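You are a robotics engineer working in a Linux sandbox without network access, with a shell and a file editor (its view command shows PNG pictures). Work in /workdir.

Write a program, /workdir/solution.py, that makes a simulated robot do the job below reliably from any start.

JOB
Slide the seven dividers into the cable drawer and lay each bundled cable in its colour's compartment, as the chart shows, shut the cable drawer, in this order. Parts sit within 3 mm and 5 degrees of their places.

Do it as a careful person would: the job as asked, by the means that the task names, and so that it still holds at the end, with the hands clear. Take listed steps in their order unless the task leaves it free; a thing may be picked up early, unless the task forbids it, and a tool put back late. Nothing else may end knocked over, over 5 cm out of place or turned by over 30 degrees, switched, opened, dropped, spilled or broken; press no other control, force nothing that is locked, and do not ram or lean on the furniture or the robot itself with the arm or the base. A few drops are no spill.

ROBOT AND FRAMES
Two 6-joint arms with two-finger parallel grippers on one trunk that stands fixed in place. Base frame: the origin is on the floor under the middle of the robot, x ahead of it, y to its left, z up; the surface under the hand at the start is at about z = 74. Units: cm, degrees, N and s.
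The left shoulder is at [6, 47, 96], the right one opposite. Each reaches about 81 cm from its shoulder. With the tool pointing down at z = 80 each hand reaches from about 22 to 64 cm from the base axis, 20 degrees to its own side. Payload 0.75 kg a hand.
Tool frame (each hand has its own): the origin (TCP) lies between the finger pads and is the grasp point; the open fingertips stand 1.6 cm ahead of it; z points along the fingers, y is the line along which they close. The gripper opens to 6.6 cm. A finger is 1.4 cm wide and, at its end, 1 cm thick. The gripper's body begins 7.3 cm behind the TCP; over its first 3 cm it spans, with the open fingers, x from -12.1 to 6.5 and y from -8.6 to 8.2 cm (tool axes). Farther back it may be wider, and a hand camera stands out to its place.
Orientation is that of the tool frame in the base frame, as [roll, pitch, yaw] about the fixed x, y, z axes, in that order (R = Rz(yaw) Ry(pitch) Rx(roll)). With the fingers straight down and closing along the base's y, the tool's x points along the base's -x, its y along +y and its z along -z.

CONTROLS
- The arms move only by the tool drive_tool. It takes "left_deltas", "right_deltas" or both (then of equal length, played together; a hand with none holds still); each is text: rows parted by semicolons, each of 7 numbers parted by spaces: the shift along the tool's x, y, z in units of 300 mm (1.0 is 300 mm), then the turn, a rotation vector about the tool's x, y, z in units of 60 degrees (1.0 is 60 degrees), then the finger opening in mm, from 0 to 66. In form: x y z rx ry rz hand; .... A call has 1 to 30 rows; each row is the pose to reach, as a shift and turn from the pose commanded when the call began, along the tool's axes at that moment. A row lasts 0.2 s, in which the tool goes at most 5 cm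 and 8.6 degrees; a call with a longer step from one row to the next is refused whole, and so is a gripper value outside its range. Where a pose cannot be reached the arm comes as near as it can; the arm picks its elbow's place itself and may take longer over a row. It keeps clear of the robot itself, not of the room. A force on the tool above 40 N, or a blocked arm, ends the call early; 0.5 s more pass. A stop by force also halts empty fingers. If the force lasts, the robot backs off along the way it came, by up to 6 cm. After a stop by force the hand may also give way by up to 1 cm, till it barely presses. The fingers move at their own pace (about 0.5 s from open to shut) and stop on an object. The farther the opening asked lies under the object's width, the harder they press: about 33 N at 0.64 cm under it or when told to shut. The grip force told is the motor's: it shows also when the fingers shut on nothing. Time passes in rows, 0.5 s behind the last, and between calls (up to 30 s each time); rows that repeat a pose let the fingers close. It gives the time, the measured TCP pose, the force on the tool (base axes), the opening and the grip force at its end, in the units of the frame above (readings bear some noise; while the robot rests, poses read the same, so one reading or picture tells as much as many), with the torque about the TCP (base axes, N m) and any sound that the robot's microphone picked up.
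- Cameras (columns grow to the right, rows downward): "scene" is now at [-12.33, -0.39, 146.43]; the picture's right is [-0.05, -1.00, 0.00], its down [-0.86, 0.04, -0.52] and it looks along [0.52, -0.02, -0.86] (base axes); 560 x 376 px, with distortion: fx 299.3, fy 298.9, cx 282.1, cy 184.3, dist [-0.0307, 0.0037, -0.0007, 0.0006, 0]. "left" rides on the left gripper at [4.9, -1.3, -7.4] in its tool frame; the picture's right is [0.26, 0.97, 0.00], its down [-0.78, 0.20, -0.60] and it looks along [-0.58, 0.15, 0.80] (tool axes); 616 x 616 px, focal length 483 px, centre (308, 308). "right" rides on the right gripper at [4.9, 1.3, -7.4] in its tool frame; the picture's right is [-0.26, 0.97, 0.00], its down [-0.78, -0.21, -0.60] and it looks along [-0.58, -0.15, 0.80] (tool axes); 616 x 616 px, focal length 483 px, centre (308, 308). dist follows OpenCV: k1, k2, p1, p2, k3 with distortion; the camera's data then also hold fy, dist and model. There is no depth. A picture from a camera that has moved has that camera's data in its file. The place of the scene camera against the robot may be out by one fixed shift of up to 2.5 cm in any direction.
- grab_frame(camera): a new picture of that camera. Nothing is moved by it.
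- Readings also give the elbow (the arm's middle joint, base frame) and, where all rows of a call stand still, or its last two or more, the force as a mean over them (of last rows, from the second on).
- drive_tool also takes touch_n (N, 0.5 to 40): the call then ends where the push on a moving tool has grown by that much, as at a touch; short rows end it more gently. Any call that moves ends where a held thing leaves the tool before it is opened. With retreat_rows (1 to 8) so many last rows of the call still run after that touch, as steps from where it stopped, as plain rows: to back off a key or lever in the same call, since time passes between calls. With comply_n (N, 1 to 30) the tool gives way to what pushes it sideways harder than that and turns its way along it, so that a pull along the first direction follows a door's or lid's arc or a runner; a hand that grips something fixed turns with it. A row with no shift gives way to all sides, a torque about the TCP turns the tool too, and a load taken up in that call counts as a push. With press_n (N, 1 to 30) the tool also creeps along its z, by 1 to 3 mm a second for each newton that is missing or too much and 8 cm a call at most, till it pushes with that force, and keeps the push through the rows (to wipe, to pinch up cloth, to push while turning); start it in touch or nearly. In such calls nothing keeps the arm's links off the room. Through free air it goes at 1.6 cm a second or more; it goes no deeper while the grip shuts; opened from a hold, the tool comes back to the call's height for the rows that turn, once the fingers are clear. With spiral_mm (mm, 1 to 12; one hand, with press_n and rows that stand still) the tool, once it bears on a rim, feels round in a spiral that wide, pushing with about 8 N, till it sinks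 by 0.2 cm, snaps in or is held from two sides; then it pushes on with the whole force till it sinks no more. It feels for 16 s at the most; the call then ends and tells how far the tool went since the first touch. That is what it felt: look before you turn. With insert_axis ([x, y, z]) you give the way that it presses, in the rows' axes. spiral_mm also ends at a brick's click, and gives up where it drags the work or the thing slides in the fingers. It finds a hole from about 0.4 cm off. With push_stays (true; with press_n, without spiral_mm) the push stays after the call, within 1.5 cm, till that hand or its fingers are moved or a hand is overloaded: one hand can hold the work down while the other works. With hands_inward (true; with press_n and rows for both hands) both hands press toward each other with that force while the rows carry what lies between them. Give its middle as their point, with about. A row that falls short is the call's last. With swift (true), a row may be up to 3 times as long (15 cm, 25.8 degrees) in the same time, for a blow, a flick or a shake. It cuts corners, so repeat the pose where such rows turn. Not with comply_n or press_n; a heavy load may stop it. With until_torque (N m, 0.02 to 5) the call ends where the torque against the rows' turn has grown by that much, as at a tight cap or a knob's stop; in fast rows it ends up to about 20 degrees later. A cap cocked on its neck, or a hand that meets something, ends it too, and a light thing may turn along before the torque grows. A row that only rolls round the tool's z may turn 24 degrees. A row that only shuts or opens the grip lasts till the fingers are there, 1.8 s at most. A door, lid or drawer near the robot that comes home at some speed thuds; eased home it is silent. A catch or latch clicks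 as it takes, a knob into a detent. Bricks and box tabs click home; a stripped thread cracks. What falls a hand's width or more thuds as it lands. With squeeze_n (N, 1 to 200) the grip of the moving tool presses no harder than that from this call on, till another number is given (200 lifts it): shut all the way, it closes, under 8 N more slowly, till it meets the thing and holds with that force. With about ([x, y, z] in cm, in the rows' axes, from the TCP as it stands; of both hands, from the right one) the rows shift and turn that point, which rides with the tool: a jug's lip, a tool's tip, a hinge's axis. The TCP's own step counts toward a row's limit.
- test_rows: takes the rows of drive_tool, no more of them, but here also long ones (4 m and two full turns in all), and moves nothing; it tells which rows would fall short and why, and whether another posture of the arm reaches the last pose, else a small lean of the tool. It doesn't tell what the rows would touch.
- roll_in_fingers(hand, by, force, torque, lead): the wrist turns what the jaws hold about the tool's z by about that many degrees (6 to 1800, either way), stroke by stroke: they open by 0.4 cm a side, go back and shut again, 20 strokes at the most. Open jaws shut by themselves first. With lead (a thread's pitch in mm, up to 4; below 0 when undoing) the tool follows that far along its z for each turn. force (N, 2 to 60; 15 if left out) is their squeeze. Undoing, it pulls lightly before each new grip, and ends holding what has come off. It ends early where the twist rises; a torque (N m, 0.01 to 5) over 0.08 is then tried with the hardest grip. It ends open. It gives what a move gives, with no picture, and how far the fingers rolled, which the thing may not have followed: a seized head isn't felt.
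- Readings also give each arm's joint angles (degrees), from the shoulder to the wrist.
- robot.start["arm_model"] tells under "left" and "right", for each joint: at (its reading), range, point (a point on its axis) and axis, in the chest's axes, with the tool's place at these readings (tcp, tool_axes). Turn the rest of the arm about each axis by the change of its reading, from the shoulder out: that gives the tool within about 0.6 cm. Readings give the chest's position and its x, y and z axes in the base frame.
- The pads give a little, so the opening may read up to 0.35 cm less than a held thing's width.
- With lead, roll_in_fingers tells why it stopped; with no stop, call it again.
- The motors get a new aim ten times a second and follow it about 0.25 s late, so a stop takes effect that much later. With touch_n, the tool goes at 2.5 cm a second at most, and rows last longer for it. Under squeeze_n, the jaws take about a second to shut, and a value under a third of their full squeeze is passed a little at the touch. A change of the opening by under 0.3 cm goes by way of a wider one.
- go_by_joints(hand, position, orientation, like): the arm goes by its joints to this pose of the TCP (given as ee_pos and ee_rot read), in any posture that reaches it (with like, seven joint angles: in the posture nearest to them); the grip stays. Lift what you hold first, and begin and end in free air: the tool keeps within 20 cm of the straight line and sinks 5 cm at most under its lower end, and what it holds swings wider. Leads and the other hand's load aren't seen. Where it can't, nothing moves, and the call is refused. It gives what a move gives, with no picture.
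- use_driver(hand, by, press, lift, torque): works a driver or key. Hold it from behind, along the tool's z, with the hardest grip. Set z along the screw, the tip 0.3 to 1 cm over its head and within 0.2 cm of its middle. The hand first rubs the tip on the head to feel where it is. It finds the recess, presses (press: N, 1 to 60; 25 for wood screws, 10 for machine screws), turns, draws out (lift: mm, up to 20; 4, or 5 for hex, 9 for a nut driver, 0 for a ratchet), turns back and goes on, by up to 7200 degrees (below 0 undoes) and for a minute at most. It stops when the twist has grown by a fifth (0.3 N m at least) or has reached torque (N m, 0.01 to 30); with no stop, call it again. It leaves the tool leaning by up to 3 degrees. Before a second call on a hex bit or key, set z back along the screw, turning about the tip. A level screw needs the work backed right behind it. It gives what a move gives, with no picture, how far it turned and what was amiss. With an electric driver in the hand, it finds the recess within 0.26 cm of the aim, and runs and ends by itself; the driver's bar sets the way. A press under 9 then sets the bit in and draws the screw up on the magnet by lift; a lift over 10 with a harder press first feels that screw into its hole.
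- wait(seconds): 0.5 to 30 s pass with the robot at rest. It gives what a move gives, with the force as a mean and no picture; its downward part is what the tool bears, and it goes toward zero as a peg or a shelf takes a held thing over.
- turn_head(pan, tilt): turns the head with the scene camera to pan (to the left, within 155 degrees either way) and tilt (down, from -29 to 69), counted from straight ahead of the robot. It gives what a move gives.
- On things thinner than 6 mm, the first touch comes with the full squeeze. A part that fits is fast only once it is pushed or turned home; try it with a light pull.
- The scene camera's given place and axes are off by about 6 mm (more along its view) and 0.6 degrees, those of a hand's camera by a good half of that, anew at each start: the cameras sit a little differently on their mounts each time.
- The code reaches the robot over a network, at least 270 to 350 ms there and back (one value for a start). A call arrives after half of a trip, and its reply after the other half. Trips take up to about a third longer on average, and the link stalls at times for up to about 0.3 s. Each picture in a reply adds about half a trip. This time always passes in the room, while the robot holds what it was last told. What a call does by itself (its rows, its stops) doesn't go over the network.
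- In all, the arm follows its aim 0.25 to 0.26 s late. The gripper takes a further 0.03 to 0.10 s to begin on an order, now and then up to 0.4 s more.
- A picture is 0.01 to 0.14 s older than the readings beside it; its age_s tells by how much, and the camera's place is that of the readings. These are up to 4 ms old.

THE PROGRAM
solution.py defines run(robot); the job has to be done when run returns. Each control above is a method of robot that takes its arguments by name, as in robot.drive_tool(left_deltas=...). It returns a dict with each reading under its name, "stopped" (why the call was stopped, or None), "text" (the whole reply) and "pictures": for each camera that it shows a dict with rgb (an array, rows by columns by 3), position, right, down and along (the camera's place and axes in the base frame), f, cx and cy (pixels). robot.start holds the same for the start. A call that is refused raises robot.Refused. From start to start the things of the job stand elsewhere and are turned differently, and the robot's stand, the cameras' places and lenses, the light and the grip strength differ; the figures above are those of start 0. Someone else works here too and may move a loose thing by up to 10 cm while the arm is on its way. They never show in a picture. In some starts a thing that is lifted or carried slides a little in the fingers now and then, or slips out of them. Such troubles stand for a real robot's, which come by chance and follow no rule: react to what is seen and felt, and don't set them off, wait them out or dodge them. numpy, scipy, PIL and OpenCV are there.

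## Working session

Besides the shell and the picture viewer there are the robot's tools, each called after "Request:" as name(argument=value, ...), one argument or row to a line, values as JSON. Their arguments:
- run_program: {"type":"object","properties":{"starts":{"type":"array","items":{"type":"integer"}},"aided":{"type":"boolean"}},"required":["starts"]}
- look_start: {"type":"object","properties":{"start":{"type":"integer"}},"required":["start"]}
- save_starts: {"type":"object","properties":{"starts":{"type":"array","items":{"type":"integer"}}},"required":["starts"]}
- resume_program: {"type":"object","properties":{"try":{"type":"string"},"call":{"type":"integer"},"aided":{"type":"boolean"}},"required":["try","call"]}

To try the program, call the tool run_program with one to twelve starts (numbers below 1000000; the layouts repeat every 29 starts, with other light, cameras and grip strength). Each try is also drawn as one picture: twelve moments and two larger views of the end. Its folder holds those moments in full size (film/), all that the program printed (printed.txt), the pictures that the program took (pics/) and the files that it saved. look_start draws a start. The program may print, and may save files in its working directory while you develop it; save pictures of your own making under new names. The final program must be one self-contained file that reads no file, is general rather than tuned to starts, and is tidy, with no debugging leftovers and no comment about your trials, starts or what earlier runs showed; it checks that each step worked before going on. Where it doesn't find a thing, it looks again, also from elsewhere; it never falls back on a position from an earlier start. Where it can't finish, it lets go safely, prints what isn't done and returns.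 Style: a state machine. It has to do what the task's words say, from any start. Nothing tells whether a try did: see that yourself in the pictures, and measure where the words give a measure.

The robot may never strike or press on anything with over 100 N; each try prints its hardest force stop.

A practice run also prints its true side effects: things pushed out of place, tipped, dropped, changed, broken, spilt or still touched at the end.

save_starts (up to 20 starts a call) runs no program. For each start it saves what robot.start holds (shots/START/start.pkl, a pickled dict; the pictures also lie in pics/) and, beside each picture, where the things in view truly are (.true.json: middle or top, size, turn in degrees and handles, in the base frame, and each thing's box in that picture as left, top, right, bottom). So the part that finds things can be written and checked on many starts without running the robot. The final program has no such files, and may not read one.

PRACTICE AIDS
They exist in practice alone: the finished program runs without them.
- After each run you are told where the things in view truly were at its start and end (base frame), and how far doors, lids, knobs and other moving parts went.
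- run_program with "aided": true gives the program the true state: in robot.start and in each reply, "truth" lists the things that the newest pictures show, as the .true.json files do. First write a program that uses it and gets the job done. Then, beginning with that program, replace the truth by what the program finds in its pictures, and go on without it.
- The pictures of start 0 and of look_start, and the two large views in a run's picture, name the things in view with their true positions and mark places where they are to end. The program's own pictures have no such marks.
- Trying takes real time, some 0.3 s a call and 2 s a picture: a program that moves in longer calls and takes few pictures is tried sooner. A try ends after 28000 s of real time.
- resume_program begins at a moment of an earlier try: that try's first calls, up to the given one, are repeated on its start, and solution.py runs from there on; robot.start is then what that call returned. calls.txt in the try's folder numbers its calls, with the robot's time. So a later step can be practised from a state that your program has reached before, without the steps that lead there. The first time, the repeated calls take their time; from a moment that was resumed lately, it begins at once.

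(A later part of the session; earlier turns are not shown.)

```bash
cd /workdir && cat src/i_cables.py src/j_job.py
```

```text
# ------------------------------------------------------------------ handling cables

CABLE_Z = TABLE_Z + CABLE[2] / 2
CABLE_BOX = np.array([-CABLE / 2, CABLE / 2])
CABLE_STAND_OFF = pose([0, 0, -5])
CABLE_WAIST, LETTING_GO = 2.0, 0.7
DRAWER_DROPS, TABLE_DROPS = (0.4, 0.7, 1.0, 1.3, 1.6, 2.0), (0.2, 0.8)


def cable_grips(arm, leans):
    """Poses of the hand on a cable's waist, the handiest first.  The fingertips reach below its widest part."""
    return [pose([0, 0, -0.5 + lean / 300], attitude(0, lean, -arm.sign * roll)) for roll in (0, 6, 12) for lean in leans]


def picking(arm, cable, grip, name, margin):
    """How the arm can pick up a cable with this grip: (posture, the cable's pose as faced, opening); or None."""
    for opening in (4.8, 3.7):
        for faced in (cable, cable @ END_FOR_END):
            hand = faced @ grip
            goals = [hand @ CABLE_STAND_OFF, hand, shifted(hand @ pose([0, 0, -2]), [0, 0, 2.5])]
            q = arm.posture_for(goals, margin, gap=opening, load=NOTHING, ignore=(name, 'table'))
            if q is not None:
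                return q, faced, opening
    return None


def laying(arm, place, held, drops, width=CABLE_WAIST):
    """How the arm can lay a held cable in this place: (posture, the cable's pose when let go); or None."""
    askew = (place @ inverse(held))[:3, 2] @ place[:3, 1]
    for drop in drops:
        let_go = place @ pose([0, 2 * askew, drop])
        goals = [shifted(let_go, [0, 0, rise]) @ inverse(held) for rise in (5.5 - drop, 0)]
        q = arm.posture_for(goals, 0.0, gap=width + LETTING_GO, load=apply(held, box_points(CABLE_BOX, 2.5)))
        if q is not None:
            return q, let_go
    return None


def in_compartment(index):
    """A cable's pose in the drawer's frame."""
    return pose([0, compartment_y(index), CABLE[2] / 2])


def sight_cable(arm, guess, colour, hiding):
    """The pose of a cable that lies near the guess, as the hand's camera shows it; or None."""
    cable, score = fit_cable(arm.look(), guess, colour, hiding=hiding)
    log('  sight', colour, arm.robot.n, to_vector(inverse(guess) @ cable)[[0, 1, 5]], round(float(score), 2), 'true', true_cable(arm, cable, colour))  #dbg
    return cable if score > 0.35 else None


def take_cable(arm, cable, grip):
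    """Close on a cable that the hand stands off from, and lift it."""
    arm.move(cable @ grip @ pose([0, 0, -4]), cable @ grip @ pose([0, 0, -1.5]), step=0.8)
    arm.move(cable @ grip, step=0.5, touching=True)
    log('   hand', to_vector(inverse(cable @ grip) @ arm.pose))  #dbg
    arm.grip(SHUT)
    log('   gap', arm.gap)  #dbg
    if not 1.2 < arm.gap < 3.6:
        raise Setback('the fingers missed the cable')
    arm.hold(pose(to_vector(inverse(arm.pose) @ cable @ grip)[:3] * [1, 0, 1]) @ inverse(grip), CABLE_BOX)
    arm.move(shifted(cable @ grip @ pose([0, 0, -2]), [0, 0, 2.5]), step=1.0)


def set_down(arm, let_go):
    """Lower the held cable to this pose, let go of it and rise."""
    goal = let_go @ inverse(arm.held)
    for height in (3.0, 1.2, 0.5):
        arm.move(shifted(goal, [0, 0, height]), step=0.6, touching=True)
    arm.move(goal, step=0.3, touching=True)
    log('   lowered', to_vector(inverse(let_go) @ arm.pose @ arm.held), arm.gap)  #dbg
    arm.let_go(arm.gap + LETTING_GO)
    log('   opened', arm.gap, arm.opening)  #dbg
    arm.rise(5.5)


# ------------------------------------------------------------------ sliding the drawer

TRAVEL = 17.0


def sliding(arms, drawer, start, end):
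    """How shut fingers can slide the drawer between two depths: (arm, posture, goals); or None.

    They push on the front beside the handle, and pull on the inside of the front."""
    x, z = (PANEL_X - 0.35, 3.8) if end > start else (-HALF_INSIDE + 1.3, 3.6)
    approach = [-1.5, 0, 1.0] if end > start else [0.8, 0, 3.5]
    leans = (45, 35, 52) if end > start else (12, 20, 28)
    for y in (9, 15, 21):
        for arm in sorted(arms, key=lambda a: -a.sign * drawer[1, 3]):
            for lean in leans:
                first, last = (drawer @ pose([x + depth, arm.sign * y, z], attitude(0, lean)) for depth in (start, end))
                aside = drawer[:3, :3] @ approach
                goals = [shifted(first, aside + [0, 0, 1]), shifted(first, aside * [1, 1, 0]), last]
                q = arm.posture_for(goals + [shifted(last, aside)], 0.5, gap=SHUT, ignore=('drawer',))
                if q is not None:
                    return arm, q, goals + [shifted(last, aside)]
    return None


# ------------------------------------------------------------------ the job

HEAD_POSES = ((0, 50), (18, 54), (-18, 54), (0, 60))
MOST_SETBACKS = 14

# Views of the drawer for calibrating the left arm: (point looked at, yaws, leans, distance).
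CALIBRATION_VIEWS = (((0, 10, 2), (-50, -40, -30), (30, 20, 10), 44),
                     ((0, 14, 2), (10, 0, -10, -20), (20, 30, 10), 36),
                     ((0, 18, 2), (-15, -25, -40), (8, 18, 30), 28),
                     ((2, 14, 2), (-55, -45), (22, 30, 40), 28),
                     ((2, 17, 2), (-25, -35, -45), (38, 30), 22),
                     ((2, 8, 2), (0, -12, -24, -36, -48), (30, 40), 25))


class Job:
    """The state machine.  Each state is a method that returns the next state, or None at the end."""

    def __init__(self, robot):
        self.robot, self.room = robot, Room()
        self.arms = [Arm(robot, side, self.room) for side in ('left', 'right')]
        self.room.put('unseen', np.eye(4), [box(20, 50, -70, 70, 0, 82), box(50, 90, -70, 70, 0, 84)])
        self.open_drawer = self.head_error = self.order = self.table = self.rack = None
        self.uncalibrated, self.depth, self.is_shut = list(self.arms), 0.0, False
        self.slots, self.filled, self.cables, self.laid, self.blocked = list(range(7)), [], {}, [], []
        self.arm = self.groove = self.colour = self.spot = None

    def run(self):
        state, setbacks = self.survey, 0
        while state:
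            log(state.__name__, self.robot.n, self.robot.t)  #dbg
            try:
                state = state()
            except (Setback, self.robot.Refused) as trouble:
                print(f'{state.__name__}: {trouble}')
                log('SETBACK', state.__name__, trouble, self.robot.n); save_state(self)  #dbg
                setbacks += 1
                state = self.recover if setbacks < MOST_SETBACKS else self.give_up if state != self.give_up else None
        self.report()

    def report(self):
        undone = [f'the divider of groove {k + 1}' for k in range(7) if k not in self.filled]
        undone += [f'the {colour} cable' for colour in COLOURS if colour not in self.laid]
        undone += [] if self.is_shut else ['shutting the drawer']
        print('Not done: ' + ', '.join(undone) if undone else 'Done.')

    # What is known of the room

    @property
    def drawer(self):
        return self.open_drawer @ pose([self.depth, 0, 0])

    def furniture(self):
        """The drawer and its cabinet, as things that hide others."""
        return [(self.drawer, drawer_shape()[1][:-1] + [HANDLE]), (self.open_drawer, [CABINET, CHART])]

    def refresh_room(self):
        self.room.remove('unseen')
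        for name, (T, solids) in zip(('drawer', 'cabinet'), self.furniture()):
            self.room.put(name, T, solids)
        self.room.put('dividers', self.drawer, divider_solids(self.filled))
        if self.rack is not None:
            self.room.put('rack', self.rack, rack_solids(self.slots))
        for colour in COLOURS:
            self.room.remove(colour)
        for colour, cable in self.cables.items():
            self.room.put(colour, cable, [CABLE_BOX])

    def other(self, arm):
        return self.arms[1 - self.arms.index(arm)]

    def engage(self, arm):
        """Make this the working arm; the other one gets out of its way."""
        self.other(arm).park()
        self.arm = arm
        return arm

    def head_picture(self, pan, tilt):
        self.robot.turn_head(pan=pan, tilt=tilt)
        picture = Picture(self.robot.grab_frame(camera='scene')['pictures']['scene'])
        if self.head_error is not None:
            picture.camera = picture.camera @ self.head_error
        dump('scene', picture)  #dbg
        return picture

    def sight_drawer(self, picture):
        """The drawer's pose as a hand's picture shows it; notes it if the drawer has slid."""
        fit = fit_drawer(picture, inverse(picture.camera) @ self.drawer, self.order, self.filled)
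        if fit is None:
            log('  drawer not fitted')  #dbg
            return self.drawer
        drawer = picture.camera @ fit.T
        off = to_vector(inverse(self.drawer) @ drawer)
        log('  drawer off', off, fit.count)  #dbg
        if np.abs(off[1:]).max() > 2.5:
            return self.drawer
        if abs(off[0]) > 0.7:
            self.depth = max(0.0, self.depth + off[0])
            self.refresh_room()
        return drawer

    # Finding things

    def survey(self):
        """Look over the table from the head, from one head pose after another until all is found."""
        for arm in sorted(self.arms, key=lambda a: a is not self.arm):
            arm.park()
        for pan, tilt in HEAD_POSES:
            picture = self.head_picture(pan, tilt)
            if self.find_drawer(picture) and self.find_loose_things(picture):
                return self.calibrate if self.uncalibrated else self.choose
        raise Setback('not everything is in sight')

    def find_drawer(self, picture):
        if self.open_drawer is None:
            found = locate_drawer(picture)
            if found is None:
                return False
            self.open_drawer, self.head_error = found[0], inverse(picture.camera) @ found[1]
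            picture.camera = found[1]
        self.order = self.order or read_chart(picture, self.open_drawer)
        return self.order is not None

    def find_loose_things(self, picture):
        if self.slots:
            self.rack = locate_rack(picture, self.slots, self.furniture())
        plan = Plan(picture, pose([46, 0, CABLE_Z]), 27, 70, 0.3, self.furniture())
        self.table = plan.keep_to_table()
        self.cables = find_cables(plan, [colour for colour in COLOURS if colour not in self.laid])
        self.refresh_room()
        return self.rack is not None and (len(self.filled) < 7 or len(self.cables) + len(self.laid) == len(COLOURS))

    def calibrate(self):
        """Learn where an arm's hand and camera truly are by looking at the drawer from several postures."""
        arm, pictures = self.engage(self.uncalibrated[0]), []
        for target, yaws, leans, distance in CALIBRATION_VIEWS:
            angles = [(yaw * arm.sign, lean) for yaw in yaws for lean in leans]
            q = arm.viewpoint(apply(self.drawer, np.multiply(target, [1, arm.sign, 1])), angles, distance)
            if q is not None:
                arm.travel(q, OPEN)
                pictures.append(arm.look())
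        mount = fit_mount(pictures, arm.mount, arm.gap) if pictures else None
        if mount is None:
            raise Setback(f'the {arm.side} camera does not show its fingers')
        arm.mount = mount
        dump('calibrate', arm.side, mount, arm.gap, self.drawer, *pictures)  #dbg
        for _ in range(2):
            sightings = []
            for picture in pictures:
                picture.mask_fingers(mount, arm.gap)
                fit = fit_drawer(picture, inverse(arm.pose_at(picture.joints) @ mount) @ self.drawer, self.order)
                sightings += [(picture.joints, self.drawer @ inverse(fit.T))] if fit else []
            errors = arm.calibrate(sightings) if len(sightings) >= 3 else np.zeros(0)
            log('  calibrated', len(pictures), errors, arm.offsets, arm.shift)  #dbg
        if (errors < 0.5).sum() < 3:
            raise Setback(f'the {arm.side} camera does not show the drawer well enough')
        self.uncalibrated.remove(arm)
        self.room.put_stand(arm.shift)
        return self.calibrate if self.uncalibrated else self.choose

    def choose(self):
        """Go on with the first step of the job that is not done."""
        self.refresh_room()
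        for arm in self.arms:
            if arm.held is not None:
                self.arm = arm
                return self.lay_cable if len(self.filled) == 7 else self.fit_divider
        if self.depth > 0 and not self.blocked and len(self.laid) < len(COLOURS):
            return self.reopen
        if len(self.filled) < 7:
            return self.take_divider
        if len(self.laid) < len(COLOURS):
            return self.take_cable if self.cables else self.survey
        return self.shut

    # Dividers

    def take_divider(self):
        """Find the leftmost divider in the rack and lift it out, with a grip that suits an empty groove."""
        if not self.slots:
            raise Setback('no divider is left in the rack')
        divider = self.rack @ in_slot(self.slots[0])
        arm, self.groove, grip = next(self.divider_plans(divider), (None,) * 3)
        if arm is None:
            raise Setback('the next divider is out of reach')
        self.engage(arm).travel(side_view(arm, divider, 1), OPEN)
        picture = arm.look()
        rack, score = fit_rack(picture, self.rack, self.slots, 8, self.furniture())
        log('  rack', self.slots[0], 'to', self.groove, to_vector(inverse(self.rack) @ rack)[[0, 1, 5]], round(float(score), 2), 'true', true_offset(arm, rack @ in_slot(self.slots[0])))  #dbg
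        if score < 0.3 or np.linalg.norm((rack - self.rack)[:3, 3]) > 2:
            raise Setback('the rack is not where it was')
        self.rack = rack
        self.refresh_room()
        take_divider(arm, rack @ in_slot(self.slots[0]), grip)
        self.slots.pop(0)
        self.refresh_room()
        arm.move(shifted(arm.pose, [0, 0, 2.5]), shifted(arm.pose, [0, 0, 5]), step=1.2)
        return self.fit_divider

    def fitter(self, groove):
        """The arm that can fill this groove, and its grip for that."""
        return next(((arm, grip) for arm in sorted(self.arms, key=lambda a: -a.sign * self.rack[1, 3])
                     for grip in FITTING_GRIPS if fitting_posture(arm, self.drawer, groove, inverse(grip)) is not None), (None, None))

    def divider_plans(self, divider):
        for groove in sorted(set(range(7)) - set(self.filled)):
            fitter, fitting_grip = self.fitter(groove)
            for arm in sorted(self.arms, key=lambda a: a is not fitter) if fitter else []:
                for grip in [fitting_grip] if arm is fitter else GIVING_GRIPS:
                    if taking_posture(arm, divider, grip) is not None:
                        yield arm, groove, grip

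    def hand_over(self):
        """Hold the divider out across the middle; the other hand takes its free end."""
        giver, (taker, grip) = self.arm, self.fitter(self.groove)
        for x, y, z in ((-20, 0, 85), (-22, 0, 87), (-24, 0, 89), (-20, 0, 89)):
            place = pose([min(self.drawer[0, 3], 56) + x, y, z], turn('z', -90 * giver.sign))
            q = giver.posture_for([place @ inverse(giver.held)], 1.5)
            if q is not None and taking_posture(taker, place @ END_FOR_END, grip) is not None:
                break
        giver.travel(q)
        see_held_divider(giver, giver.look())
        giver.move(place @ inverse(giver.held))
        divider = giver.pose @ giver.held @ END_FOR_END
        self.room.put('hand', giver.pose, HAND_BODY)
        self.room.put('given', divider, [DIVIDER_BOX])
        self.arm = taker
        taker.travel(side_view(taker, divider, -taker.sign), OPEN)
        take_divider(taker, sight_divider(taker, divider, WIDE_SEARCH, [2, 2, 2, 3, 3, 3]), grip)
        self.arm = giver
        self.room.remove('given')
        self.room.put('hand', taker.pose, HAND_BODY)
        self.room.put('given', taker.pose @ taker.held, [DIVIDER_BOX])
        giver.let_go(2.5)
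        giver.move(giver.pose @ pose([0, 0, -4]), giver.pose @ pose([-1, 0, -8]))
        self.engage(taker)
        self.room.remove('hand')
        self.room.remove('given')
        return self.fit_divider

    def fit_divider(self):
        arm = self.arm
        if self.fitter(self.groove)[0] is not arm:
            return self.hand_over
        arm.travel(fitting_posture(arm, self.drawer, self.groove, arm.held))
        Insertion(arm, self.drawer, self.groove, self.order, self.filled).run()
        self.leave_divider()
        return self.check_divider

    def leave_divider(self):
        arm = self.arm
        arm.let_go(2.0)
        self.room.put('dividers', self.drawer, divider_solids(self.filled + [self.groove]))
        arm.move(arm.pose @ pose([0, 0, -1.5]), shifted(arm.pose, [-2, 0, 5]), touching=True)

    def look_into_drawer(self, y):
        """A picture by the working hand from above the drawer's front, about this far to the left in it."""
        arm = self.arm
        views = (self.drawer @ pose([-7 - k / 2, y + arm.sign * k / 2, 11], attitude(-arm.sign * k, lean))
                 for k in range(0, 20, 2) for lean in (20, 30))
        arm.travel(next((q for q in (arm.posture_for([T], 2, gap=OPEN) for T in views) if q is not None), None), OPEN)
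        return arm.look()

    def check_divider(self):
        """See that the divider stands on the floor in its groove; press it home if it stands high."""
        arm, groove = self.arm, self.groove
        for offset in (6.5, 5, 8):
            picture = self.look_into_drawer(np.clip(groove_y(groove) + arm.sign * offset, -23, 23))
            drawer = self.sight_drawer(picture)
            feet = seat_of(picture, drawer, groove, self.filled)
            log('  DIVIDER', groove, arm.side, feet, 'true', true_divider(arm, groove))  #dbg
            if feet is not None and feet.max() < 0.22:
                self.filled.append(groove)
                return self.choose
            if feet is not None:
                self.press_home(drawer, feet)
        raise Setback('the divider does not sit in its groove')

    def press_home(self, drawer, feet):
        arm, grip = self.arm, self.fitter(self.groove)[1]
        slope = math.degrees((feet[0] - feet[1]) / DIVIDER[0])
        self.room.put('dividers', self.drawer, divider_solids(self.filled))
        take_divider(arm, drawer @ in_groove(self.groove, 0, feet.mean()) @ pose(rotation=turn('y', slope)), grip)
        arm.move(drawer @ in_groove(self.groove, 0, -0.5) @ inverse(arm.held), step=0.3, touching=True)
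        self.leave_divider()

    # Cables

    def compartment(self, colour, drawer=None):
        return (self.drawer if drawer is None else drawer) @ in_compartment(self.order.index(colour))

    def direct_plan(self, colour, cable):
        """How one arm can take this cable straight to its compartment: (arm, grip, picking); or None."""
        place = self.compartment(colour)
        for arm in sorted(self.arms, key=lambda a: -a.sign * place[1, 3]):
            for grip in cable_grips(arm, (20, 26, 32, 38, 44)):
                if laying(arm, place, inverse(grip), DRAWER_DROPS[-1:]):
                    pick = picking(arm, cable, grip, colour, 0.5)
                    if pick:
                        return arm, grip, pick
        return None

    def free_spots(self, colour):
        """Places on the table where a cable would lie well clear of all else, the most central first."""
        outline = box_points(CABLE_BOX, 1.0)
        for y in (0, 4, -4, 8, -8, 12, -12, 17, -17, 22, -22, 28, -28):
            for back, yaw in ((21, 0), (24, 0), (22, 45), (22, -45), (21, 90), (26, 90)):
                spot = pose([self.open_drawer[0, 3] - back, y, CABLE_Z], turn('z', yaw))
                points = apply(spot, outline)
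                if (self.room.clearance(points, ('table', colour)) > 1.5 and
                        min(cv2.pointPolygonTest(self.table, tuple(p), True) for p in points[:, :2]) > 2):
                    yield spot

    def relay_plan(self, colour):
        """How a cable can be moved to a place from which it gets to its compartment: (arm, grip, picking, place); or None."""
        options = ((arm, grip, picking(arm, self.cables[colour], grip, colour, 0.5))
                   for arm in sorted(self.arms, key=lambda a: -a.sign * self.cables[colour][1, 3])
                   for grip in cable_grips(arm, (15, 5, 25, 35, 44)))
        picks = list(itertools.islice((option for option in options if option[2]), 6))
        self.room.remove(colour)
        try:
            for spot in self.free_spots(colour) if picks else []:
                if self.depth > 0 or self.direct_plan(colour, spot):
                    for (arm, grip, pick), faced in itertools.product(picks, (spot, spot @ END_FOR_END)):
                        if laying(arm, faced, inverse(grip), TABLE_DROPS):
                            return arm, grip, pick, faced
            return None
        finally:
            self.refresh_room()

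    def cable_plans(self):
        waiting = [colour for colour in self.order if colour in self.cables]
        for colour in [] if self.blocked else waiting:
            plan = self.direct_plan(colour, self.cables[colour])
            if plan:
                yield colour, *plan, None
        for colour in self.blocked or waiting:
            plan = self.relay_plan(colour) if colour in self.cables else None
            if plan:
                yield colour, *plan

    def take_cable(self):
        """Pick up a cable: one that can go straight to its compartment if there is one, else one to move nearer."""
        plan = next(self.cable_plans(), None)
        if plan is None and not self.blocked:
            return self.make_room
        if plan is None:
            self.blocked = []
            raise Setback('no cable can be reached')
        colour, arm, grip, (q, guess, opening), self.spot = plan
        log('  plan', colour, arm.side, to_vector(grip)[[0, 2]], grip[:3, 2], opening, 'spot', None if self.spot is None else self.spot[:2, 3])  #dbg
        self.engage(arm).travel(q, opening)
        cable = sight_cable(arm, guess, colour, self.furniture())
        if cable is None:
            raise Setback(f'the {colour} cable is not where it was')
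        self.cables[colour], off = cable, to_vector(inverse(guess) @ cable)
        if np.linalg.norm(off[:3]) > 1.3 or abs(off[5]) > 10:
            return self.choose
        self.colour = colour
        del self.cables[colour]
        self.refresh_room()
        take_cable(arm, cable, grip)
        return self.lay_cable

    def lay_cable(self):
        arm, colour = self.arm, self.colour
        place, drops = (self.compartment(colour), DRAWER_DROPS) if self.spot is None else (self.spot, TABLE_DROPS)
        plan = laying(arm, place, arm.held, drops, arm.gap)
        if plan is None:
            raise Setback(f'the {colour} cable cannot be laid down as it is held')
        arm.travel(plan[0])
        log('  drop', to_vector(inverse(place) @ plan[1])[:3])  #dbg
        set_down(arm, plan[1])
        if self.spot is None:
            return self.check_cable
        self.cables[colour] = self.spot
        self.blocked = [other for other in self.blocked if other != colour]
        return self.choose

    def check_cable(self):
        """See that the cable lies in its compartment, front to back."""
        colour = self.colour
        picture = self.look_into_drawer(compartment_y(self.order.index(colour)))
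        drawer = self.sight_drawer(picture)
        place = self.compartment(colour, drawer)
        cable, score = fit_cable(picture, place, colour, 1.5, 18, [(drawer, [FRONT_PANEL])])
        off = to_vector(inverse(place) @ cable)
        log('  CABLE', colour, self.arm.side, off[[0, 1, 5]], round(float(score), 2), 'true', true_laid(self.arm, colour))  #dbg
        if score < 0.35 or abs(off[0]) > 2.6 or abs(off[1]) > 1.6:
            raise Setback(f'the {colour} cable does not lie in its compartment')
        self.laid.append(colour)
        return self.choose

    # The drawer

    def slide(self, depth, beyond):
        """Ease the drawer to this depth, aiming a little beyond it.  Returns how far short the fingers stop."""
        plan = sliding(self.arms, self.open_drawer, self.depth, depth + beyond)
        if plan is None:
            raise Setback('the drawer is out of reach')
        arm, q, (_, start, end, away) = plan
        self.engage(arm).travel(q, SHUT)
        arm.move(start, step=1.0)
        near = blend(end, start, min(1.0, 2.5 / np.linalg.norm((end - start)[:3, 3])))
        arm.move(near, step=0.8, touching=True)
        arm.move(end, step=0.25, touching=True)
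        short = (inverse(self.open_drawer) @ (end - arm.pose))[0, 3] - beyond
        log('  slid', depth, 'short', short, 'F', arm.force)  #dbg
        arm.move(shifted(arm.pose, (away - end)[:3, 3]), touching=True)
        self.depth = depth if abs(short) < 0.8 or short * beyond < 0 else depth - short
        self.refresh_room()
        return short

    def make_room(self):
        """Push the drawer part of the way in, to get at cables that lie against its front."""
        self.slide(8.0, 0.0)
        self.blocked = list(self.cables)
        return self.choose

    def reopen(self):
        self.slide(0.0, -0.8)
        self.sight_drawer(self.look_into_drawer(9 * self.arm.sign))
        if self.depth > 0:
            raise Setback('the drawer has not come fully open')
        return self.choose

    def shut(self):
        self.slide(TRAVEL, 0.9)
        if self.depth < TRAVEL:
            raise Setback('the drawer stops short of shut')
        self.arm.park()
        self.is_shut = True
        return None

    # Trouble

    def recover(self):
        """Get the hands free of whatever they are near, then look at everything again."""
        for arm in sorted(self.arms, key=lambda a: a is not self.arm):
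            if arm.held is None or arm.gap < 0.1:
                arm.let_go(max(arm.gap, arm.opening, 1.5) if arm.gap < 1 else min(OPEN, arm.gap + LETTING_GO))
            if arm.pose[2, 3] < FLOOR_Z + 9:
                arm.rise(5)
        self.room.remove('hand')
        self.room.remove('given')
        return self.survey if all(arm.held is None for arm in self.arms) else self.choose

    def give_up(self):
        """Lay down whatever is held on a free part of the table and stand clear."""
        for arm in self.arms:
            arm.park()
        return None


def run(robot):
    robot = Spy(robot)  #dbg
    job = Job(robot)  #dbg
    return dev_run(job)  #dbg
    Job(robot).run()
```

```bash
cd /workdir && cat src/d_vision.py src/e_drawer.py src/f_divider.py src/f_z_colour.py src/f_zz_scene.py
```

```text
# ------------------------------------------------------------------ pictures and model fitting

class Picture:
    """A picture without distortion.  `camera` is its pose; `free` is False where fingers hide the view."""

    def __init__(self, data):
        rgb = np.ascontiguousarray(data['rgb'])
        self.f, self.centre = float(data['f']), np.float32([data['cx'], data['cy']]) - 0.5
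        if 'dist' in data:
            K = np.array([[self.f, 0, self.centre[0]], [0, data['fy'], self.centre[1]], [0, 0, 1]])
            square = np.array([[self.f, 0, self.centre[0]], [0, self.f, self.centre[1]], [0, 0, 1]])
            rgb = cv2.undistort(rgb, K, np.array(data['dist'], float), None, square)
        self.rgb = cv2.GaussianBlur(rgb.astype(np.float32), (0, 0), 0.6)
        axes = np.array([data['right'], data['down'], data['along']]).T
        self.camera = pose(data['position'], Rotation.from_matrix(axes).as_matrix())
        self.free = np.ones(rgb.shape[:2], bool)

    def pixels(self, points):
        """Where points given in the camera's frame fall."""
        return self.centre + self.f * points[..., :2] / np.maximum(points[..., 2:], 0.1)

    def project(self, points):
        return self.pixels(apply(inverse(self.camera), points))

    def shows(self, pixels, margin=4):
        (rows, columns), u, v = self.free.shape, pixels[..., 0], pixels[..., 1]
        inside = (u > margin) & (u < columns - 1 - margin) & (v > margin) & (v < rows - 1 - margin)
        return inside & self.free[(v * inside).astype(int), (u * inside).astype(int)]

    def on_level(self, pixels, z):
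        """The points at height z that these pixels look at."""
        rays = np.concatenate([(pixels - self.centre) / self.f, np.ones_like(pixels[..., :1])], -1)
        rays = rays @ self.camera[:3, :3].T
        return self.camera[:3, 3] + rays * (z - self.camera[2, 3]) / np.minimum(rays[..., 2:], -0.02)

    def mask_fingers(self, mount, gap, sides=(-1, 1), margin=5):
        hidden = np.zeros(self.free.shape, np.uint8)
        for side in sides:
            outline = self.pixels(apply(inverse(mount), finger_points(FINGER, side, gap)))
            cv2.fillConvexPoly(hidden, cv2.convexHull(outline.astype(np.int32)), 1)
        self.free = cv2.dilate(hidden, np.ones((2 * margin + 1,) * 2, np.uint8)) == 0


def sample(image, pixels):
    pixels = np.asarray(pixels, np.float32)
    grid = pixels.reshape(len(pixels), -1, 2)
    values = cv2.remap(image, grid, None, cv2.INTER_LINEAR, borderMode=cv2.BORDER_REPLICATE)
    return values.reshape(pixels.shape[:-1] + image.shape[2:])


def edge_points(edges, spacing):
    """Points spread along the edges, the edges' directions there, and which edge each is on."""
    lengths = np.linalg.norm(edges[:, 1] - edges[:, 0], axis=1)
    counts = np.maximum(3, lengths / spacing).astype(int)
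    which = np.repeat(np.arange(len(edges)), counts)
    part = np.concatenate([np.arange(1, n + 1) / (n + 1) for n in counts])[:, None]
    start, span = edges[which, 0], edges[which, 1] - edges[which, 0]
    return start + part * span, span / lengths[which, None], which


def unhidden(eye, points, solids):
    if not len(solids):
        return np.ones(len(points), bool)
    solids, rays = np.array(solids), (points - eye)[:, None] + 1e-9
    a, b = (solids[:, 0] + 0.02 - eye) / rays, (solids[:, 1] - 0.02 - eye) / rays
    enter, leave = np.minimum(a, b).max(2), np.maximum(a, b).min(2)
    return ~((enter < leave) & (enter < 1) & (leave > 0)).any(1)


def edge_strength(picture, pixels, along, radius):
    """Colour contrast across each point's edge, at offsets of up to `radius` pixels."""
    normals = along[:, ::-1] * [1, -1]
    offsets = np.arange(-radius - 1, radius + 1.01, 0.25)
    line = pixels[:, None] + offsets[:, None] * normals[:, None]
    values = sum(sample(picture.rgb, line + k * along[:, None]) for k in (-3, -1.5, 0, 1.5, 3)) / 5
    values /= values.mean(1, keepdims=True) + 15
    return np.linalg.norm(values[:, 4:] - values[:, :-4], axis=2), offsets[2:-2], normals


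def find_edges(picture, pixels, along, radius):
    """The strongest edge near each point: its pixel, the normal, and whether there is one."""
    strength, offsets, normals = edge_strength(picture, pixels, along, radius)
    peaks = np.zeros_like(strength)
    inner = strength[:, 2:-2]
    peaks[:, 2:-2] = inner * (inner >= strength[:, 1:-3]) * (inner >= strength[:, 3:-1])
    best = np.clip((peaks / (1 + (offsets / radius) ** 2)).argmax(1), 2, len(offsets) - 3)
    before, at, after = (strength[np.arange(len(best)), best + k] for k in (-2, 0, 2))
    shift = offsets[best] + np.clip(0.25 * (before - after) / (before - 2 * at + after - 1e-6), -0.3, 0.3)
    return pixels + shift[:, None] * normals, normals, peaks[np.arange(len(best)), best] > 0.035


def adjust(picture, T, points, pixels, normals, prior, weight, noise):
    """Move T (thing to camera) so that the points fall on the pixels, as measured along the normals."""
    for _ in range(5):
        seen = apply(T, points)
        errors = ((picture.pixels(seen) - pixels) * normals).sum(1)
        slope = np.c_[normals, -(normals * seen[:, :2]).sum(1) / seen[:, 2]] * picture.f / seen[:, 2:] @ T[:3, :3]
        J = np.c_[slope, np.radians(np.cross(points, slope))]
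        trust = J.T / (noise ** 2 + errors ** 2)
        information = trust @ J + weight
        T = T @ from_vector(-np.linalg.solve(information, trust @ errors + weight @ to_vector(inverse(prior) @ T)))
    return T, errors, information


class Fit:
    """A thing's pose in the camera's frame, refined until its edges lie on those of the picture."""

    def __init__(self, picture, T, edges, solids, spread, radii, prior=None, spacing=0.4):
        prior = T if prior is None else prior
        weight = np.diag(1 / np.square(spread)) if np.ndim(spread) == 1 else np.linalg.inv(spread)
        points, directions, which = edge_points(edges, spacing)
        self.T, self.count, self.share, self.covariance = T, 0, 0.0, np.linalg.inv(weight)
        for radius in radii:
            pixels = picture.pixels(apply(self.T, points))
            use = picture.shows(pixels) & (apply(self.T, points)[:, 2] > 2)
            use[use] = unhidden(inverse(self.T)[:3, 3], points[use], solids)
            if use.sum() < 8:
                return
            along = picture.pixels(apply(self.T, points[use] + 0.01 * directions[use])) - pixels[use]
            along /= np.linalg.norm(along, axis=1, keepdims=True) + 1e-12
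            found, normals, ok = find_edges(picture, pixels[use], along, radius)
            self.T, errors, information = adjust(picture, self.T, points[use][ok], found[ok], normals[ok],
                                                 prior, weight, max(0.5, radius / 4))
            self.count = int((np.abs(errors) < 0.8).sum())
            self.share, self.covariance = self.count / use.sum(), np.linalg.inv(information)
            self.detail = (points[use][ok], found[ok], normals[ok], which[use][ok], errors)


def fit_mount(pictures, mount, gap):
    """The camera's pose on the hand, corrected by where the open fingers stand dark in all the pictures."""
    shadow = copy.copy(pictures[0])
    shadow.rgb = np.minimum(np.max([p.rgb.max(2) for p in pictures], axis=0), 130)[..., None].repeat(3, 2)
    shadow.free = np.ones_like(shadow.free)
    edges = np.concatenate([finger_points(FINGER_OUTLINE, side, gap) for side in (-1, 1)])
    fit = Fit(shadow, inverse(mount), edges, [], [0.5, 0.5, 0.3, 0.3, 0.3, 0.3], (45, 20, 8, 3, 2), spacing=0.08)
    return inverse(fit.T) if fit.share > 0.5 else None


# ------------------------------------------------------------------ seeing the drawer

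LABEL_COLOURS = np.array([[1, 1, 1], [.65, .66, .7], [.17, .17, .18], [.45, .68, .98], [.4, .75, .5],
                          [.95, .85, .35], [.95, .62, .78], [.78, .15, .15]])


def find_labels(picture):
    """The white-rimmed labels that show whole: (corners, colour's name)."""
    pale = (picture.rgb[..., 2] > 0.55 * picture.rgb[..., 0] + 2) & (picture.rgb.max(2) > 60)
    outlines, _ = cv2.findContours(pale.astype(np.uint8), cv2.RETR_LIST, cv2.CHAIN_APPROX_NONE)
    labels = []
    for outline in outlines:
        area = -cv2.contourArea(outline, True)
        if not 200 < area < 14000:
            continue
        hull = cv2.convexHull(outline)
        quad = cv2.approxPolyDP(hull, 0.035 * cv2.arcLength(hull, True), True)
        if len(quad) != 4 or abs(cv2.contourArea(quad) / area - 1) > 0.15:
            continue
        quad = quad[:, 0].astype(float)
        middle = quad.mean(0)
        if quad.min() < 2 or quad.max() > len(picture.rgb) - 3:
            continue
        inside = np.median(sample(picture.rgb, middle + 0.4 * (quad - middle)), axis=0)
        rim = np.median(sample(picture.rgb, middle + 0.9 * ((quad + np.roll(quad, 1, 0)) / 2 - middle)), axis=0)
        misfit = np.linalg.norm(LABEL_COLOURS - inside / (rim + 1), axis=1)
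        if misfit.min() < 0.3:
            labels.append((quad, COLOURS[misfit.argmin()]))
    return labels


def pose_from_labels(picture, guess, order):
    """The drawer's pose in the camera's frame from its labels' corners, starting from a rough guess."""
    matches = []
    for quad, colour in find_labels(picture):
        corners = label_corners(order.index(colour))
        expected = picture.pixels(apply(guess, corners))
        quad = min((np.roll(q, k, 0) for q in (quad, quad[::-1]) for k in range(4)),
                   key=lambda q: np.abs(q - q.mean(0) - expected + expected.mean(0)).sum())
        size = np.linalg.norm(np.ptp(expected, axis=0))
        if np.abs(quad - quad.mean(0) - expected + expected.mean(0)).max() < 0.2 * size:
            matches.append((corners, quad, (quad - expected).mean(0), size))
    groups = [[m for m in matches if np.linalg.norm(m[2] - seed[2]) < 0.6 * seed[3]] for seed in matches]
    group = max(groups, key=len, default=[])
    if not group:
        return None
    points, pixels = (np.repeat(np.concatenate([m[k] for m in group]), 2, axis=0) for k in (0, 1))
    normals, T = np.tile(np.eye(2), (len(points) // 2, 1)), guess
    for noise in (40, 6, 2):
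        T = adjust(picture, T, points, pixels, normals, guess, np.diag([0.01] * 3 + [0.1] * 3), noise)[0]
    return T


def fit_drawer(picture, guess, order, filled=()):
    """Fit of the drawer in a hand's picture, or None; `filled` lists the grooves that hold a divider."""
    edges, solids = drawer_shape()
    solids += divider_solids(filled)
    spread = [5, 5, 5, 4, 4, 4]
    start = pose_from_labels(picture, guess, order)
    if start is None:
        return None
    labels = Fit(picture, start, LABEL_RIMS, solids, spread, (6, 3, 2), guess)
    row = pose([LABEL_X, 0, LABEL_Z])
    tilts = [labels.T @ row @ pose(rotation=turn('y', tilt)) @ inverse(row) for tilt in (0, -2, 2, -4, 4)]
    fit = max((Fit(picture, T, edges, solids, spread, (5, 3, 2), guess) for T in tilts), key=lambda f: f.count)
    return fit if labels.share > 0.55 and labels.count >= 30 and fit.share > 0.45 else None


# ------------------------------------------------------------------ seeing dividers

BEVEL = 0.06


def divider_edges(eye):
    """The edges of a divider that show from this place in its frame: its outline, then the creases."""
    facing = np.where(np.abs(eye) > DIVIDER / 2, np.sign(eye), 0)
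    half = DIVIDER / 2 - [BEVEL, 0, BEVEL]
    outline, creases = [], []
    for along, a, b in ((0, 1, 2), (2, 0, 1), (1, 0, 2)):
        for sign_a in (-1, 1):
            for sign_b in (-1, 1):
                ends = np.zeros((2, 3))
                ends[:, along], ends[:, a], ends[:, b] = (-half[along], half[along]), sign_a * half[a], sign_b * half[b]
                faces = int(facing[a] == sign_a) + int(facing[b] == sign_b)
                if faces:
                    (outline if faces == 1 else creases).append(ends)
    return np.array(outline), np.array(creases).reshape(-1, 2, 3)


def outline_scores(picture, poses, edges, spacing=0.5, reach=2.0):
    """For each pose (thing to camera), the mean contrast across those parts of the edges that show."""
    points, directions, _ = edge_points(edges, spacing)
    points, ahead = points.astype(np.float32), (points + 0.05 * directions).astype(np.float32)
    shades = np.log(picture.rgb + 15)
    scores = []
    for batch in np.array_split(poses.astype(np.float32), 1 + len(poses) // 1500):
        rotations, origins = batch[:, :3, :3].transpose(0, 2, 1), batch[:, None, :3, 3]
        pixels = picture.pixels(points @ rotations + origins)
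        along = picture.pixels(ahead @ rotations + origins) - pixels
        across = along[..., ::-1] * np.float32([reach, -reach]) / (np.hypot(along[..., :1], along[..., 1:]) + 1e-9)
        contrast = np.abs(sample(shades, pixels + across) - sample(shades, pixels - across)) @ np.ones(3, np.float32)
        shown = picture.shows(pixels)
        scores.append((np.minimum(2 * contrast, 1) * shown).sum(1) / np.maximum(shown.sum(1), 0.3 * len(points)))
    return np.concatenate(scores)


def pose_grid(*ranges):
    """All small motions whose shifts and turns are drawn from these six lists."""
    v = np.stack(np.meshgrid(*ranges, indexing='ij'), -1).reshape(-1, 6).astype(float)
    grid = np.tile(np.eye(4), (len(v), 1, 1))
    grid[:, :3, :3], grid[:, :3, 3] = Rotation.from_rotvec(v[:, 3:], degrees=True).as_matrix(), v[:, :3]
    return grid


def span(limit, step):
    return np.arange(-round(limit / step), round(limit / step) + 1) * step


def fit_divider(picture, guess, grid, spread, about=np.eye(4), solids=()):
    """A divider's pose in the world, and the fit, searched on a grid of motions of the frame `about` on it."""
    T = inverse(picture.camera) @ guess @ about
    outline, creases = (apply(inverse(about), edges) for edges in divider_edges(apply(inverse(guess), picture.camera[:3, 3])))
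    edges, poses = np.concatenate([outline, creases]), T @ grid
    seeds = poses[np.argsort(-outline_scores(picture, poses, edges, reach=4))[:8]]
    fits = [Fit(picture, seed, outline, solids, spread, (6, 3, 2), T, spacing=0.08) for seed in seeds]
    scores = outline_scores(picture, np.array([fit.T for fit in fits]), edges, spacing=0.08, reach=2.5)
    fit = fits[np.argmax(scores * [fit.share for fit in fits])]
    return picture.camera @ fit.T @ inverse(about), fit


# ------------------------------------------------------------------ seeing things by their colour

# Log brightness, red over green and blue over green, each against the table top.
TONES = {'table': [(0, 0, 0), (-0.6, 0, 0)], 'lining': [(-0.7, 0.49, -0.49)], 'wood': [(-0.4, 0.15, -0.23)],
         'case': [(-1.7, 0.55, -0.25), (-1.4, 0.3, -0.05), (-1.6, 1.0, -0.3)],
         'neutral': [(0, -0.05, 0.11), (-0.6, -0.06, 0.14), (-1.3, -0.02, 0.08)],
         'blue': [(-0.4, -0.33, 0.36)], 'green': [(-0.45, -0.4, -0.19)], 'yellow': [(-0.3, 0.07, -0.6)],
         'pink': [(-0.2, 0.32, 0.24)], 'red': [(-0.5, 0.6, 0.02), (-1.0, 1.0, 0.02)]}
NEUTRALS = {'white': 0.12, 'grey': -0.28, 'black': -1.1}
USUAL_TABLE = np.array([5.1, 0.05, -0.16])
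CABLE = np.array([10.2, 3.0, 2.3])
CABLE_OUTLINE = [box(-5.0, 5.0, -0.8, 0.8, -0.3, 0.3)] + [box(s * 1.5, s * 4.2, -1.3, 1.3, -0.5, 0.5) for s in (-1, 1)]


def tones_of(rgb):
    shades = np.log(rgb + 6)
    return np.stack([shades.mean(-1), shades[..., 0] - shades[..., 1], shades[..., 2] - shades[..., 1]], -1)


class Plan:
    """A picture laid out on the xy plane of a frame, with the kind of surface that shows in each cell."""

    def __init__(self, picture, frame, half_x, half_y, step, hiding=()):
        self.frame, self.step, self.eye = frame, step, apply(inverse(frame), picture.camera[:3, 3])
        self.cells = np.stack(np.meshgrid(span(half_x, step), span(half_y, step), [0.0]), -1)[:, :, 0]
        pixels = picture.project(apply(frame, self.cells))
        self.known = picture.shows(pixels)
        for T, solids in hiding:
            self.known &= ~self.shadow(T, solids)
        self.rgb = sample(picture.rgb, pixels)
        tones, table = tones_of(self.rgb), USUAL_TABLE
        for tolerance in (0.12, 0.06):
            bare = self.known & (np.abs(tones - table) < [1, tolerance, tolerance]).all(-1)
            table = np.median(tones[bare], axis=0) if bare.sum() > 0.2 * self.known.sum() > 0 else table
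        self.tones = tones - table
        self.kinds = np.argmin([np.square((self.tones[:, :, None] - tones) * [0.15, 1, 1]).sum(-1).min(-1)
                                for tones in TONES.values()], axis=0)

    def mask(self, kind):
        return self.known & (self.kinds == list(TONES).index(kind))

    def shadow(self, T, solids, reach=None):
        """The cells that these boxes cover as seen from the camera; with a reach, only so many round the origin."""
        shape = self.known.shape if reach is None else (2 * reach + 1,) * 2
        covered = np.zeros(shape, np.uint8)
        for solid in solids:
            rays = apply(inverse(self.frame) @ T, box_points(solid, 1000)) - self.eye
            points = self.eye + rays * self.eye[2] / np.maximum(-rays[:, 2:], 0.05 * self.eye[2])
            corners = (points[:, :2] / self.step + (np.array(shape[::-1]) - 1) / 2) * 16
            cv2.fillConvexPoly(covered, cv2.convexHull(corners.round().astype(np.int32)), 1, shift=4)
        return covered > 0

    def keep_to_table(self):
        """Leave out all that lies off the table.  Returns the table's outline in the world."""
        _, parts, sizes, _ = cv2.connectedComponentsWithStats(self.mask('table').astype(np.uint8), connectivity=4)
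        hull = cv2.convexHull(cv2.findNonZero((parts == 1 + sizes[1:, -1].argmax()).astype(np.uint8)))
        self.known &= cv2.fillConvexPoly(np.zeros(parts.shape, np.uint8), hull, 1) > 0
        return apply(self.frame, self.cells[hull[:, 0, 1], hull[:, 0, 0]])[:, :2].astype(np.float32)

    def match(self, kind, solids, angles):
        """The pose on the plane at which these boxes best cover the cells of this kind, and its score."""
        mask, known = self.mask(kind).astype(np.float32), self.known.astype(np.float32)
        reach = int((np.abs(solids).max() * 1.4 + 3) / self.step)
        best = (None, -np.inf)
        for angle in angles:
            T = pose(rotation=turn('z', angle))
            inside = self.shadow(self.frame @ T, solids, reach)
            distance = cv2.distanceTransform((~inside).astype(np.uint8), cv2.DIST_L2, 3) * self.step
            scores = correlate(mask - 0.3 * known, inside) / 0.7 - correlate(mask, np.abs(distance - 1) < 0.6)
            if scores.max() > best[1]:
                best = (self.frame @ shifted(T, self.cells.reshape(-1, 3)[scores.argmax()]), scores.max())
        return best


def correlate(image, kernel):
    return cv2.filter2D(image, -1, (kernel / kernel.sum()).astype(np.float32), borderType=cv2.BORDER_CONSTANT)


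def flat(length, width):
    return [box(-length / 2, length / 2, -width / 2, width / 2, 0, 0)]


def cable_kind(colour):
    return 'neutral' if colour in NEUTRALS else colour


def fit_cable(picture, guess, colour, reach=2.5, swing=24, hiding=()):
    """The pose of a cable that lies near the guess, in the same plane, and how well it shows."""
    plan = Plan(picture, guess, CABLE[0] / 2 + reach + 1, CABLE[1] / 2 + reach + 3, 0.1, hiding)
    rough = plan.match(cable_kind(colour), CABLE_OUTLINE, span(swing, 6))[0]
    return plan.match(cable_kind(colour), CABLE_OUTLINE, heading((inverse(guess) @ rough)[:3, 0]) + span(4, 1))


def find_cables(plan, colours):
    """The poses of those of these cables that show in a plan, by colour."""
    found, neutrals = {}, []
    for colour in colours:
        T, score = plan.match(cable_kind(colour), flat(9.6, 2.1), range(0, 180, 6))
        log('  cable', colour, T[:2, 3], round(heading(T[:3, 0])), round(score, 2))  #dbg
        if score < 0.3:
            continue
        inside, near, around = (plan.shadow(T, flat(9 + rim, 1.4 + rim)) for rim in (0, 3, 6))
        plan.kinds[near] = -1
        if colour in NEUTRALS:
            light = [plan.tones[around & plan.mask(kind), 0] - TONES[kind][0][0] for kind in ('table', 'lining')]
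            neutrals.append((T, np.median(plan.tones[inside, 0]) - np.median(np.concatenate(light + [[0]]))))
        else:
            found[colour] = T
    names = [colour for colour in colours if colour in NEUTRALS]
    misfits = np.abs(np.subtract.outer([shade for _, shade in neutrals], [NEUTRALS[name] for name in names]))
    log('  neutrals', [round(float(shade), 2) for _, shade in neutrals])  #dbg
    found.update({names[k]: neutrals[i][0] for i, k in zip(*linear_sum_assignment(misfits ** 2)) if misfits[i, k] < 0.5})
    return found


# ------------------------------------------------------------------ the view from the head

RACK_PITCH, RACK_Z = 3.1, 76.6
RACK_BLOCK = box(-3.6, 3.6, -11.1, 11.1, TABLE_Z - RACK_Z, 75.8 - RACK_Z)


def locate_drawer(picture):
    """The open drawer's pose and the camera's pose that agrees with the drawer's known height; or None."""
    plan = Plan(picture, pose([55, 0, FLOOR_Z + WALL_TOP]), 25, 65, 0.4)
    rough, score = plan.match('lining', flat(13.5, 48), [0])
    if score < 0.2:
        return None
    edges = [([x, -PANEL_Y, z], [x, PANEL_Y, z]) for x, z in ((PANEL_X, PANEL_FOOT), (-HALF_INSIDE, PANEL_TOP))]
    edges += [([x, -SIDE_IN, z], [x, SIDE_IN, z]) for x, z in ((BACK_OUT, WALL_TOP), (BLOCK_X, 0))]
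    for s in (-1, 1):
        edges.append(([-HALF_INSIDE, s * SIDE_OUT, WALL_TOP], [BLOCK_X, s * SIDE_OUT, WALL_TOP]))
        edges.append(([PANEL_X, s * PANEL_Y, PANEL_FOOT], [PANEL_X, s * PANEL_Y, PANEL_TOP]))
    edges = np.concatenate([edges, LABEL_RIMS])
    guess = inverse(picture.camera) @ shifted(rough, [0.5, 0, -WALL_TOP])
    poses = guess @ pose_grid(span(3, 0.3), span(1.5, 0.3), [0], [0], [0], span(3, 1))
    seed = poses[outline_scores(picture, poses, edges, reach=1.2).argmax()]
    fit = Fit(picture, seed, edges, [], [3, 3, 2, 0.4, 0.05, 1], (3, 2, 1.5, 1.5), guess, spacing=0.2)
    drawer = level(picture.camera @ fit.T, FLOOR_Z)
    log('  drawer', score, (picture.camera @ fit.T)[:3, 3], fit.count, fit.share)  #dbg
    return (drawer, drawer @ inverse(fit.T)) if fit.share > 0.5 else None


def read_chart(picture, drawer):
    """The compartments' colours from left to right, as the chart on the cabinet draws them; or None."""
    plan = Plan(picture, drawer @ pose([CABINET_X + 8, 0, 21], turn('y', -70) @ turn('z', -90)), 26, 14, 0.2)
    paper = np.percentile(plan.rgb.reshape(-1, 3), 85, axis=0)
    drawn = (plan.rgb[..., 0] / paper[0] > 1.12 * plan.rgb[..., 1] / paper[1]) & plan.known
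    boxes = cv2.connectedComponentsWithStats(drawn.astype(np.uint8))[2][1:]
    if not len(boxes):
        return None
    left, top, width, height, _ = boxes[boxes[:, -1].argmax()]
    bands = [[(left + width * (0.5 + 0.1185 * (k - 3.5)), top + height / 2 + rise) for rise in (-2, 0, 2)] for k in range(8)]
    misfits = np.linalg.norm(sample(plan.rgb, bands).mean(1)[:, None] / paper - LABEL_COLOURS, axis=2)
    cells, colours = linear_sum_assignment(misfits)
    log('  chart', width, height, misfits[cells, colours])  #dbg
    return tuple(COLOURS[k] for k in colours) if misfits[cells, colours].mean() < 0.25 else None


def in_slot(slot):
    """A divider's pose in the rack's frame."""
    return pose([0, (3 - slot) * RACK_PITCH, 0])


def rack_solids(slots):
    return [RACK_BLOCK] + [DIVIDER_BOX + in_slot(slot)[:3, 3] for slot in slots]


def fit_rack(picture, guess, slots, swing, hiding):
    """The rack's pose, with dividers in these slots, from its outline near the guess; and how well it fits."""
    for reach, step, angles in ((26, 0.4, span(swing, 4)), (19, 0.2, span(3, 1))):
        guess, score = Plan(picture, guess, reach, reach, step, hiding).match('wood', rack_solids(slots), angles)
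    return guess, score


def locate_rack(picture, slots, hiding):
    """The pose of the rack, which has dividers in these slots; or None."""
    plan = Plan(picture, pose([45, 0, RACK_Z]), 25, 70, 0.6, hiding)
    plan.keep_to_table()
    rough = plan.match('wood', rack_solids(slots), span(60, 10))[0]
    rack, score = fit_rack(picture, rough, slots, 16, hiding)
    log('  rack', rack[:2, 3], heading(rack[:3, 0]), score)  #dbg
    return rack if score > 0.45 else None
```

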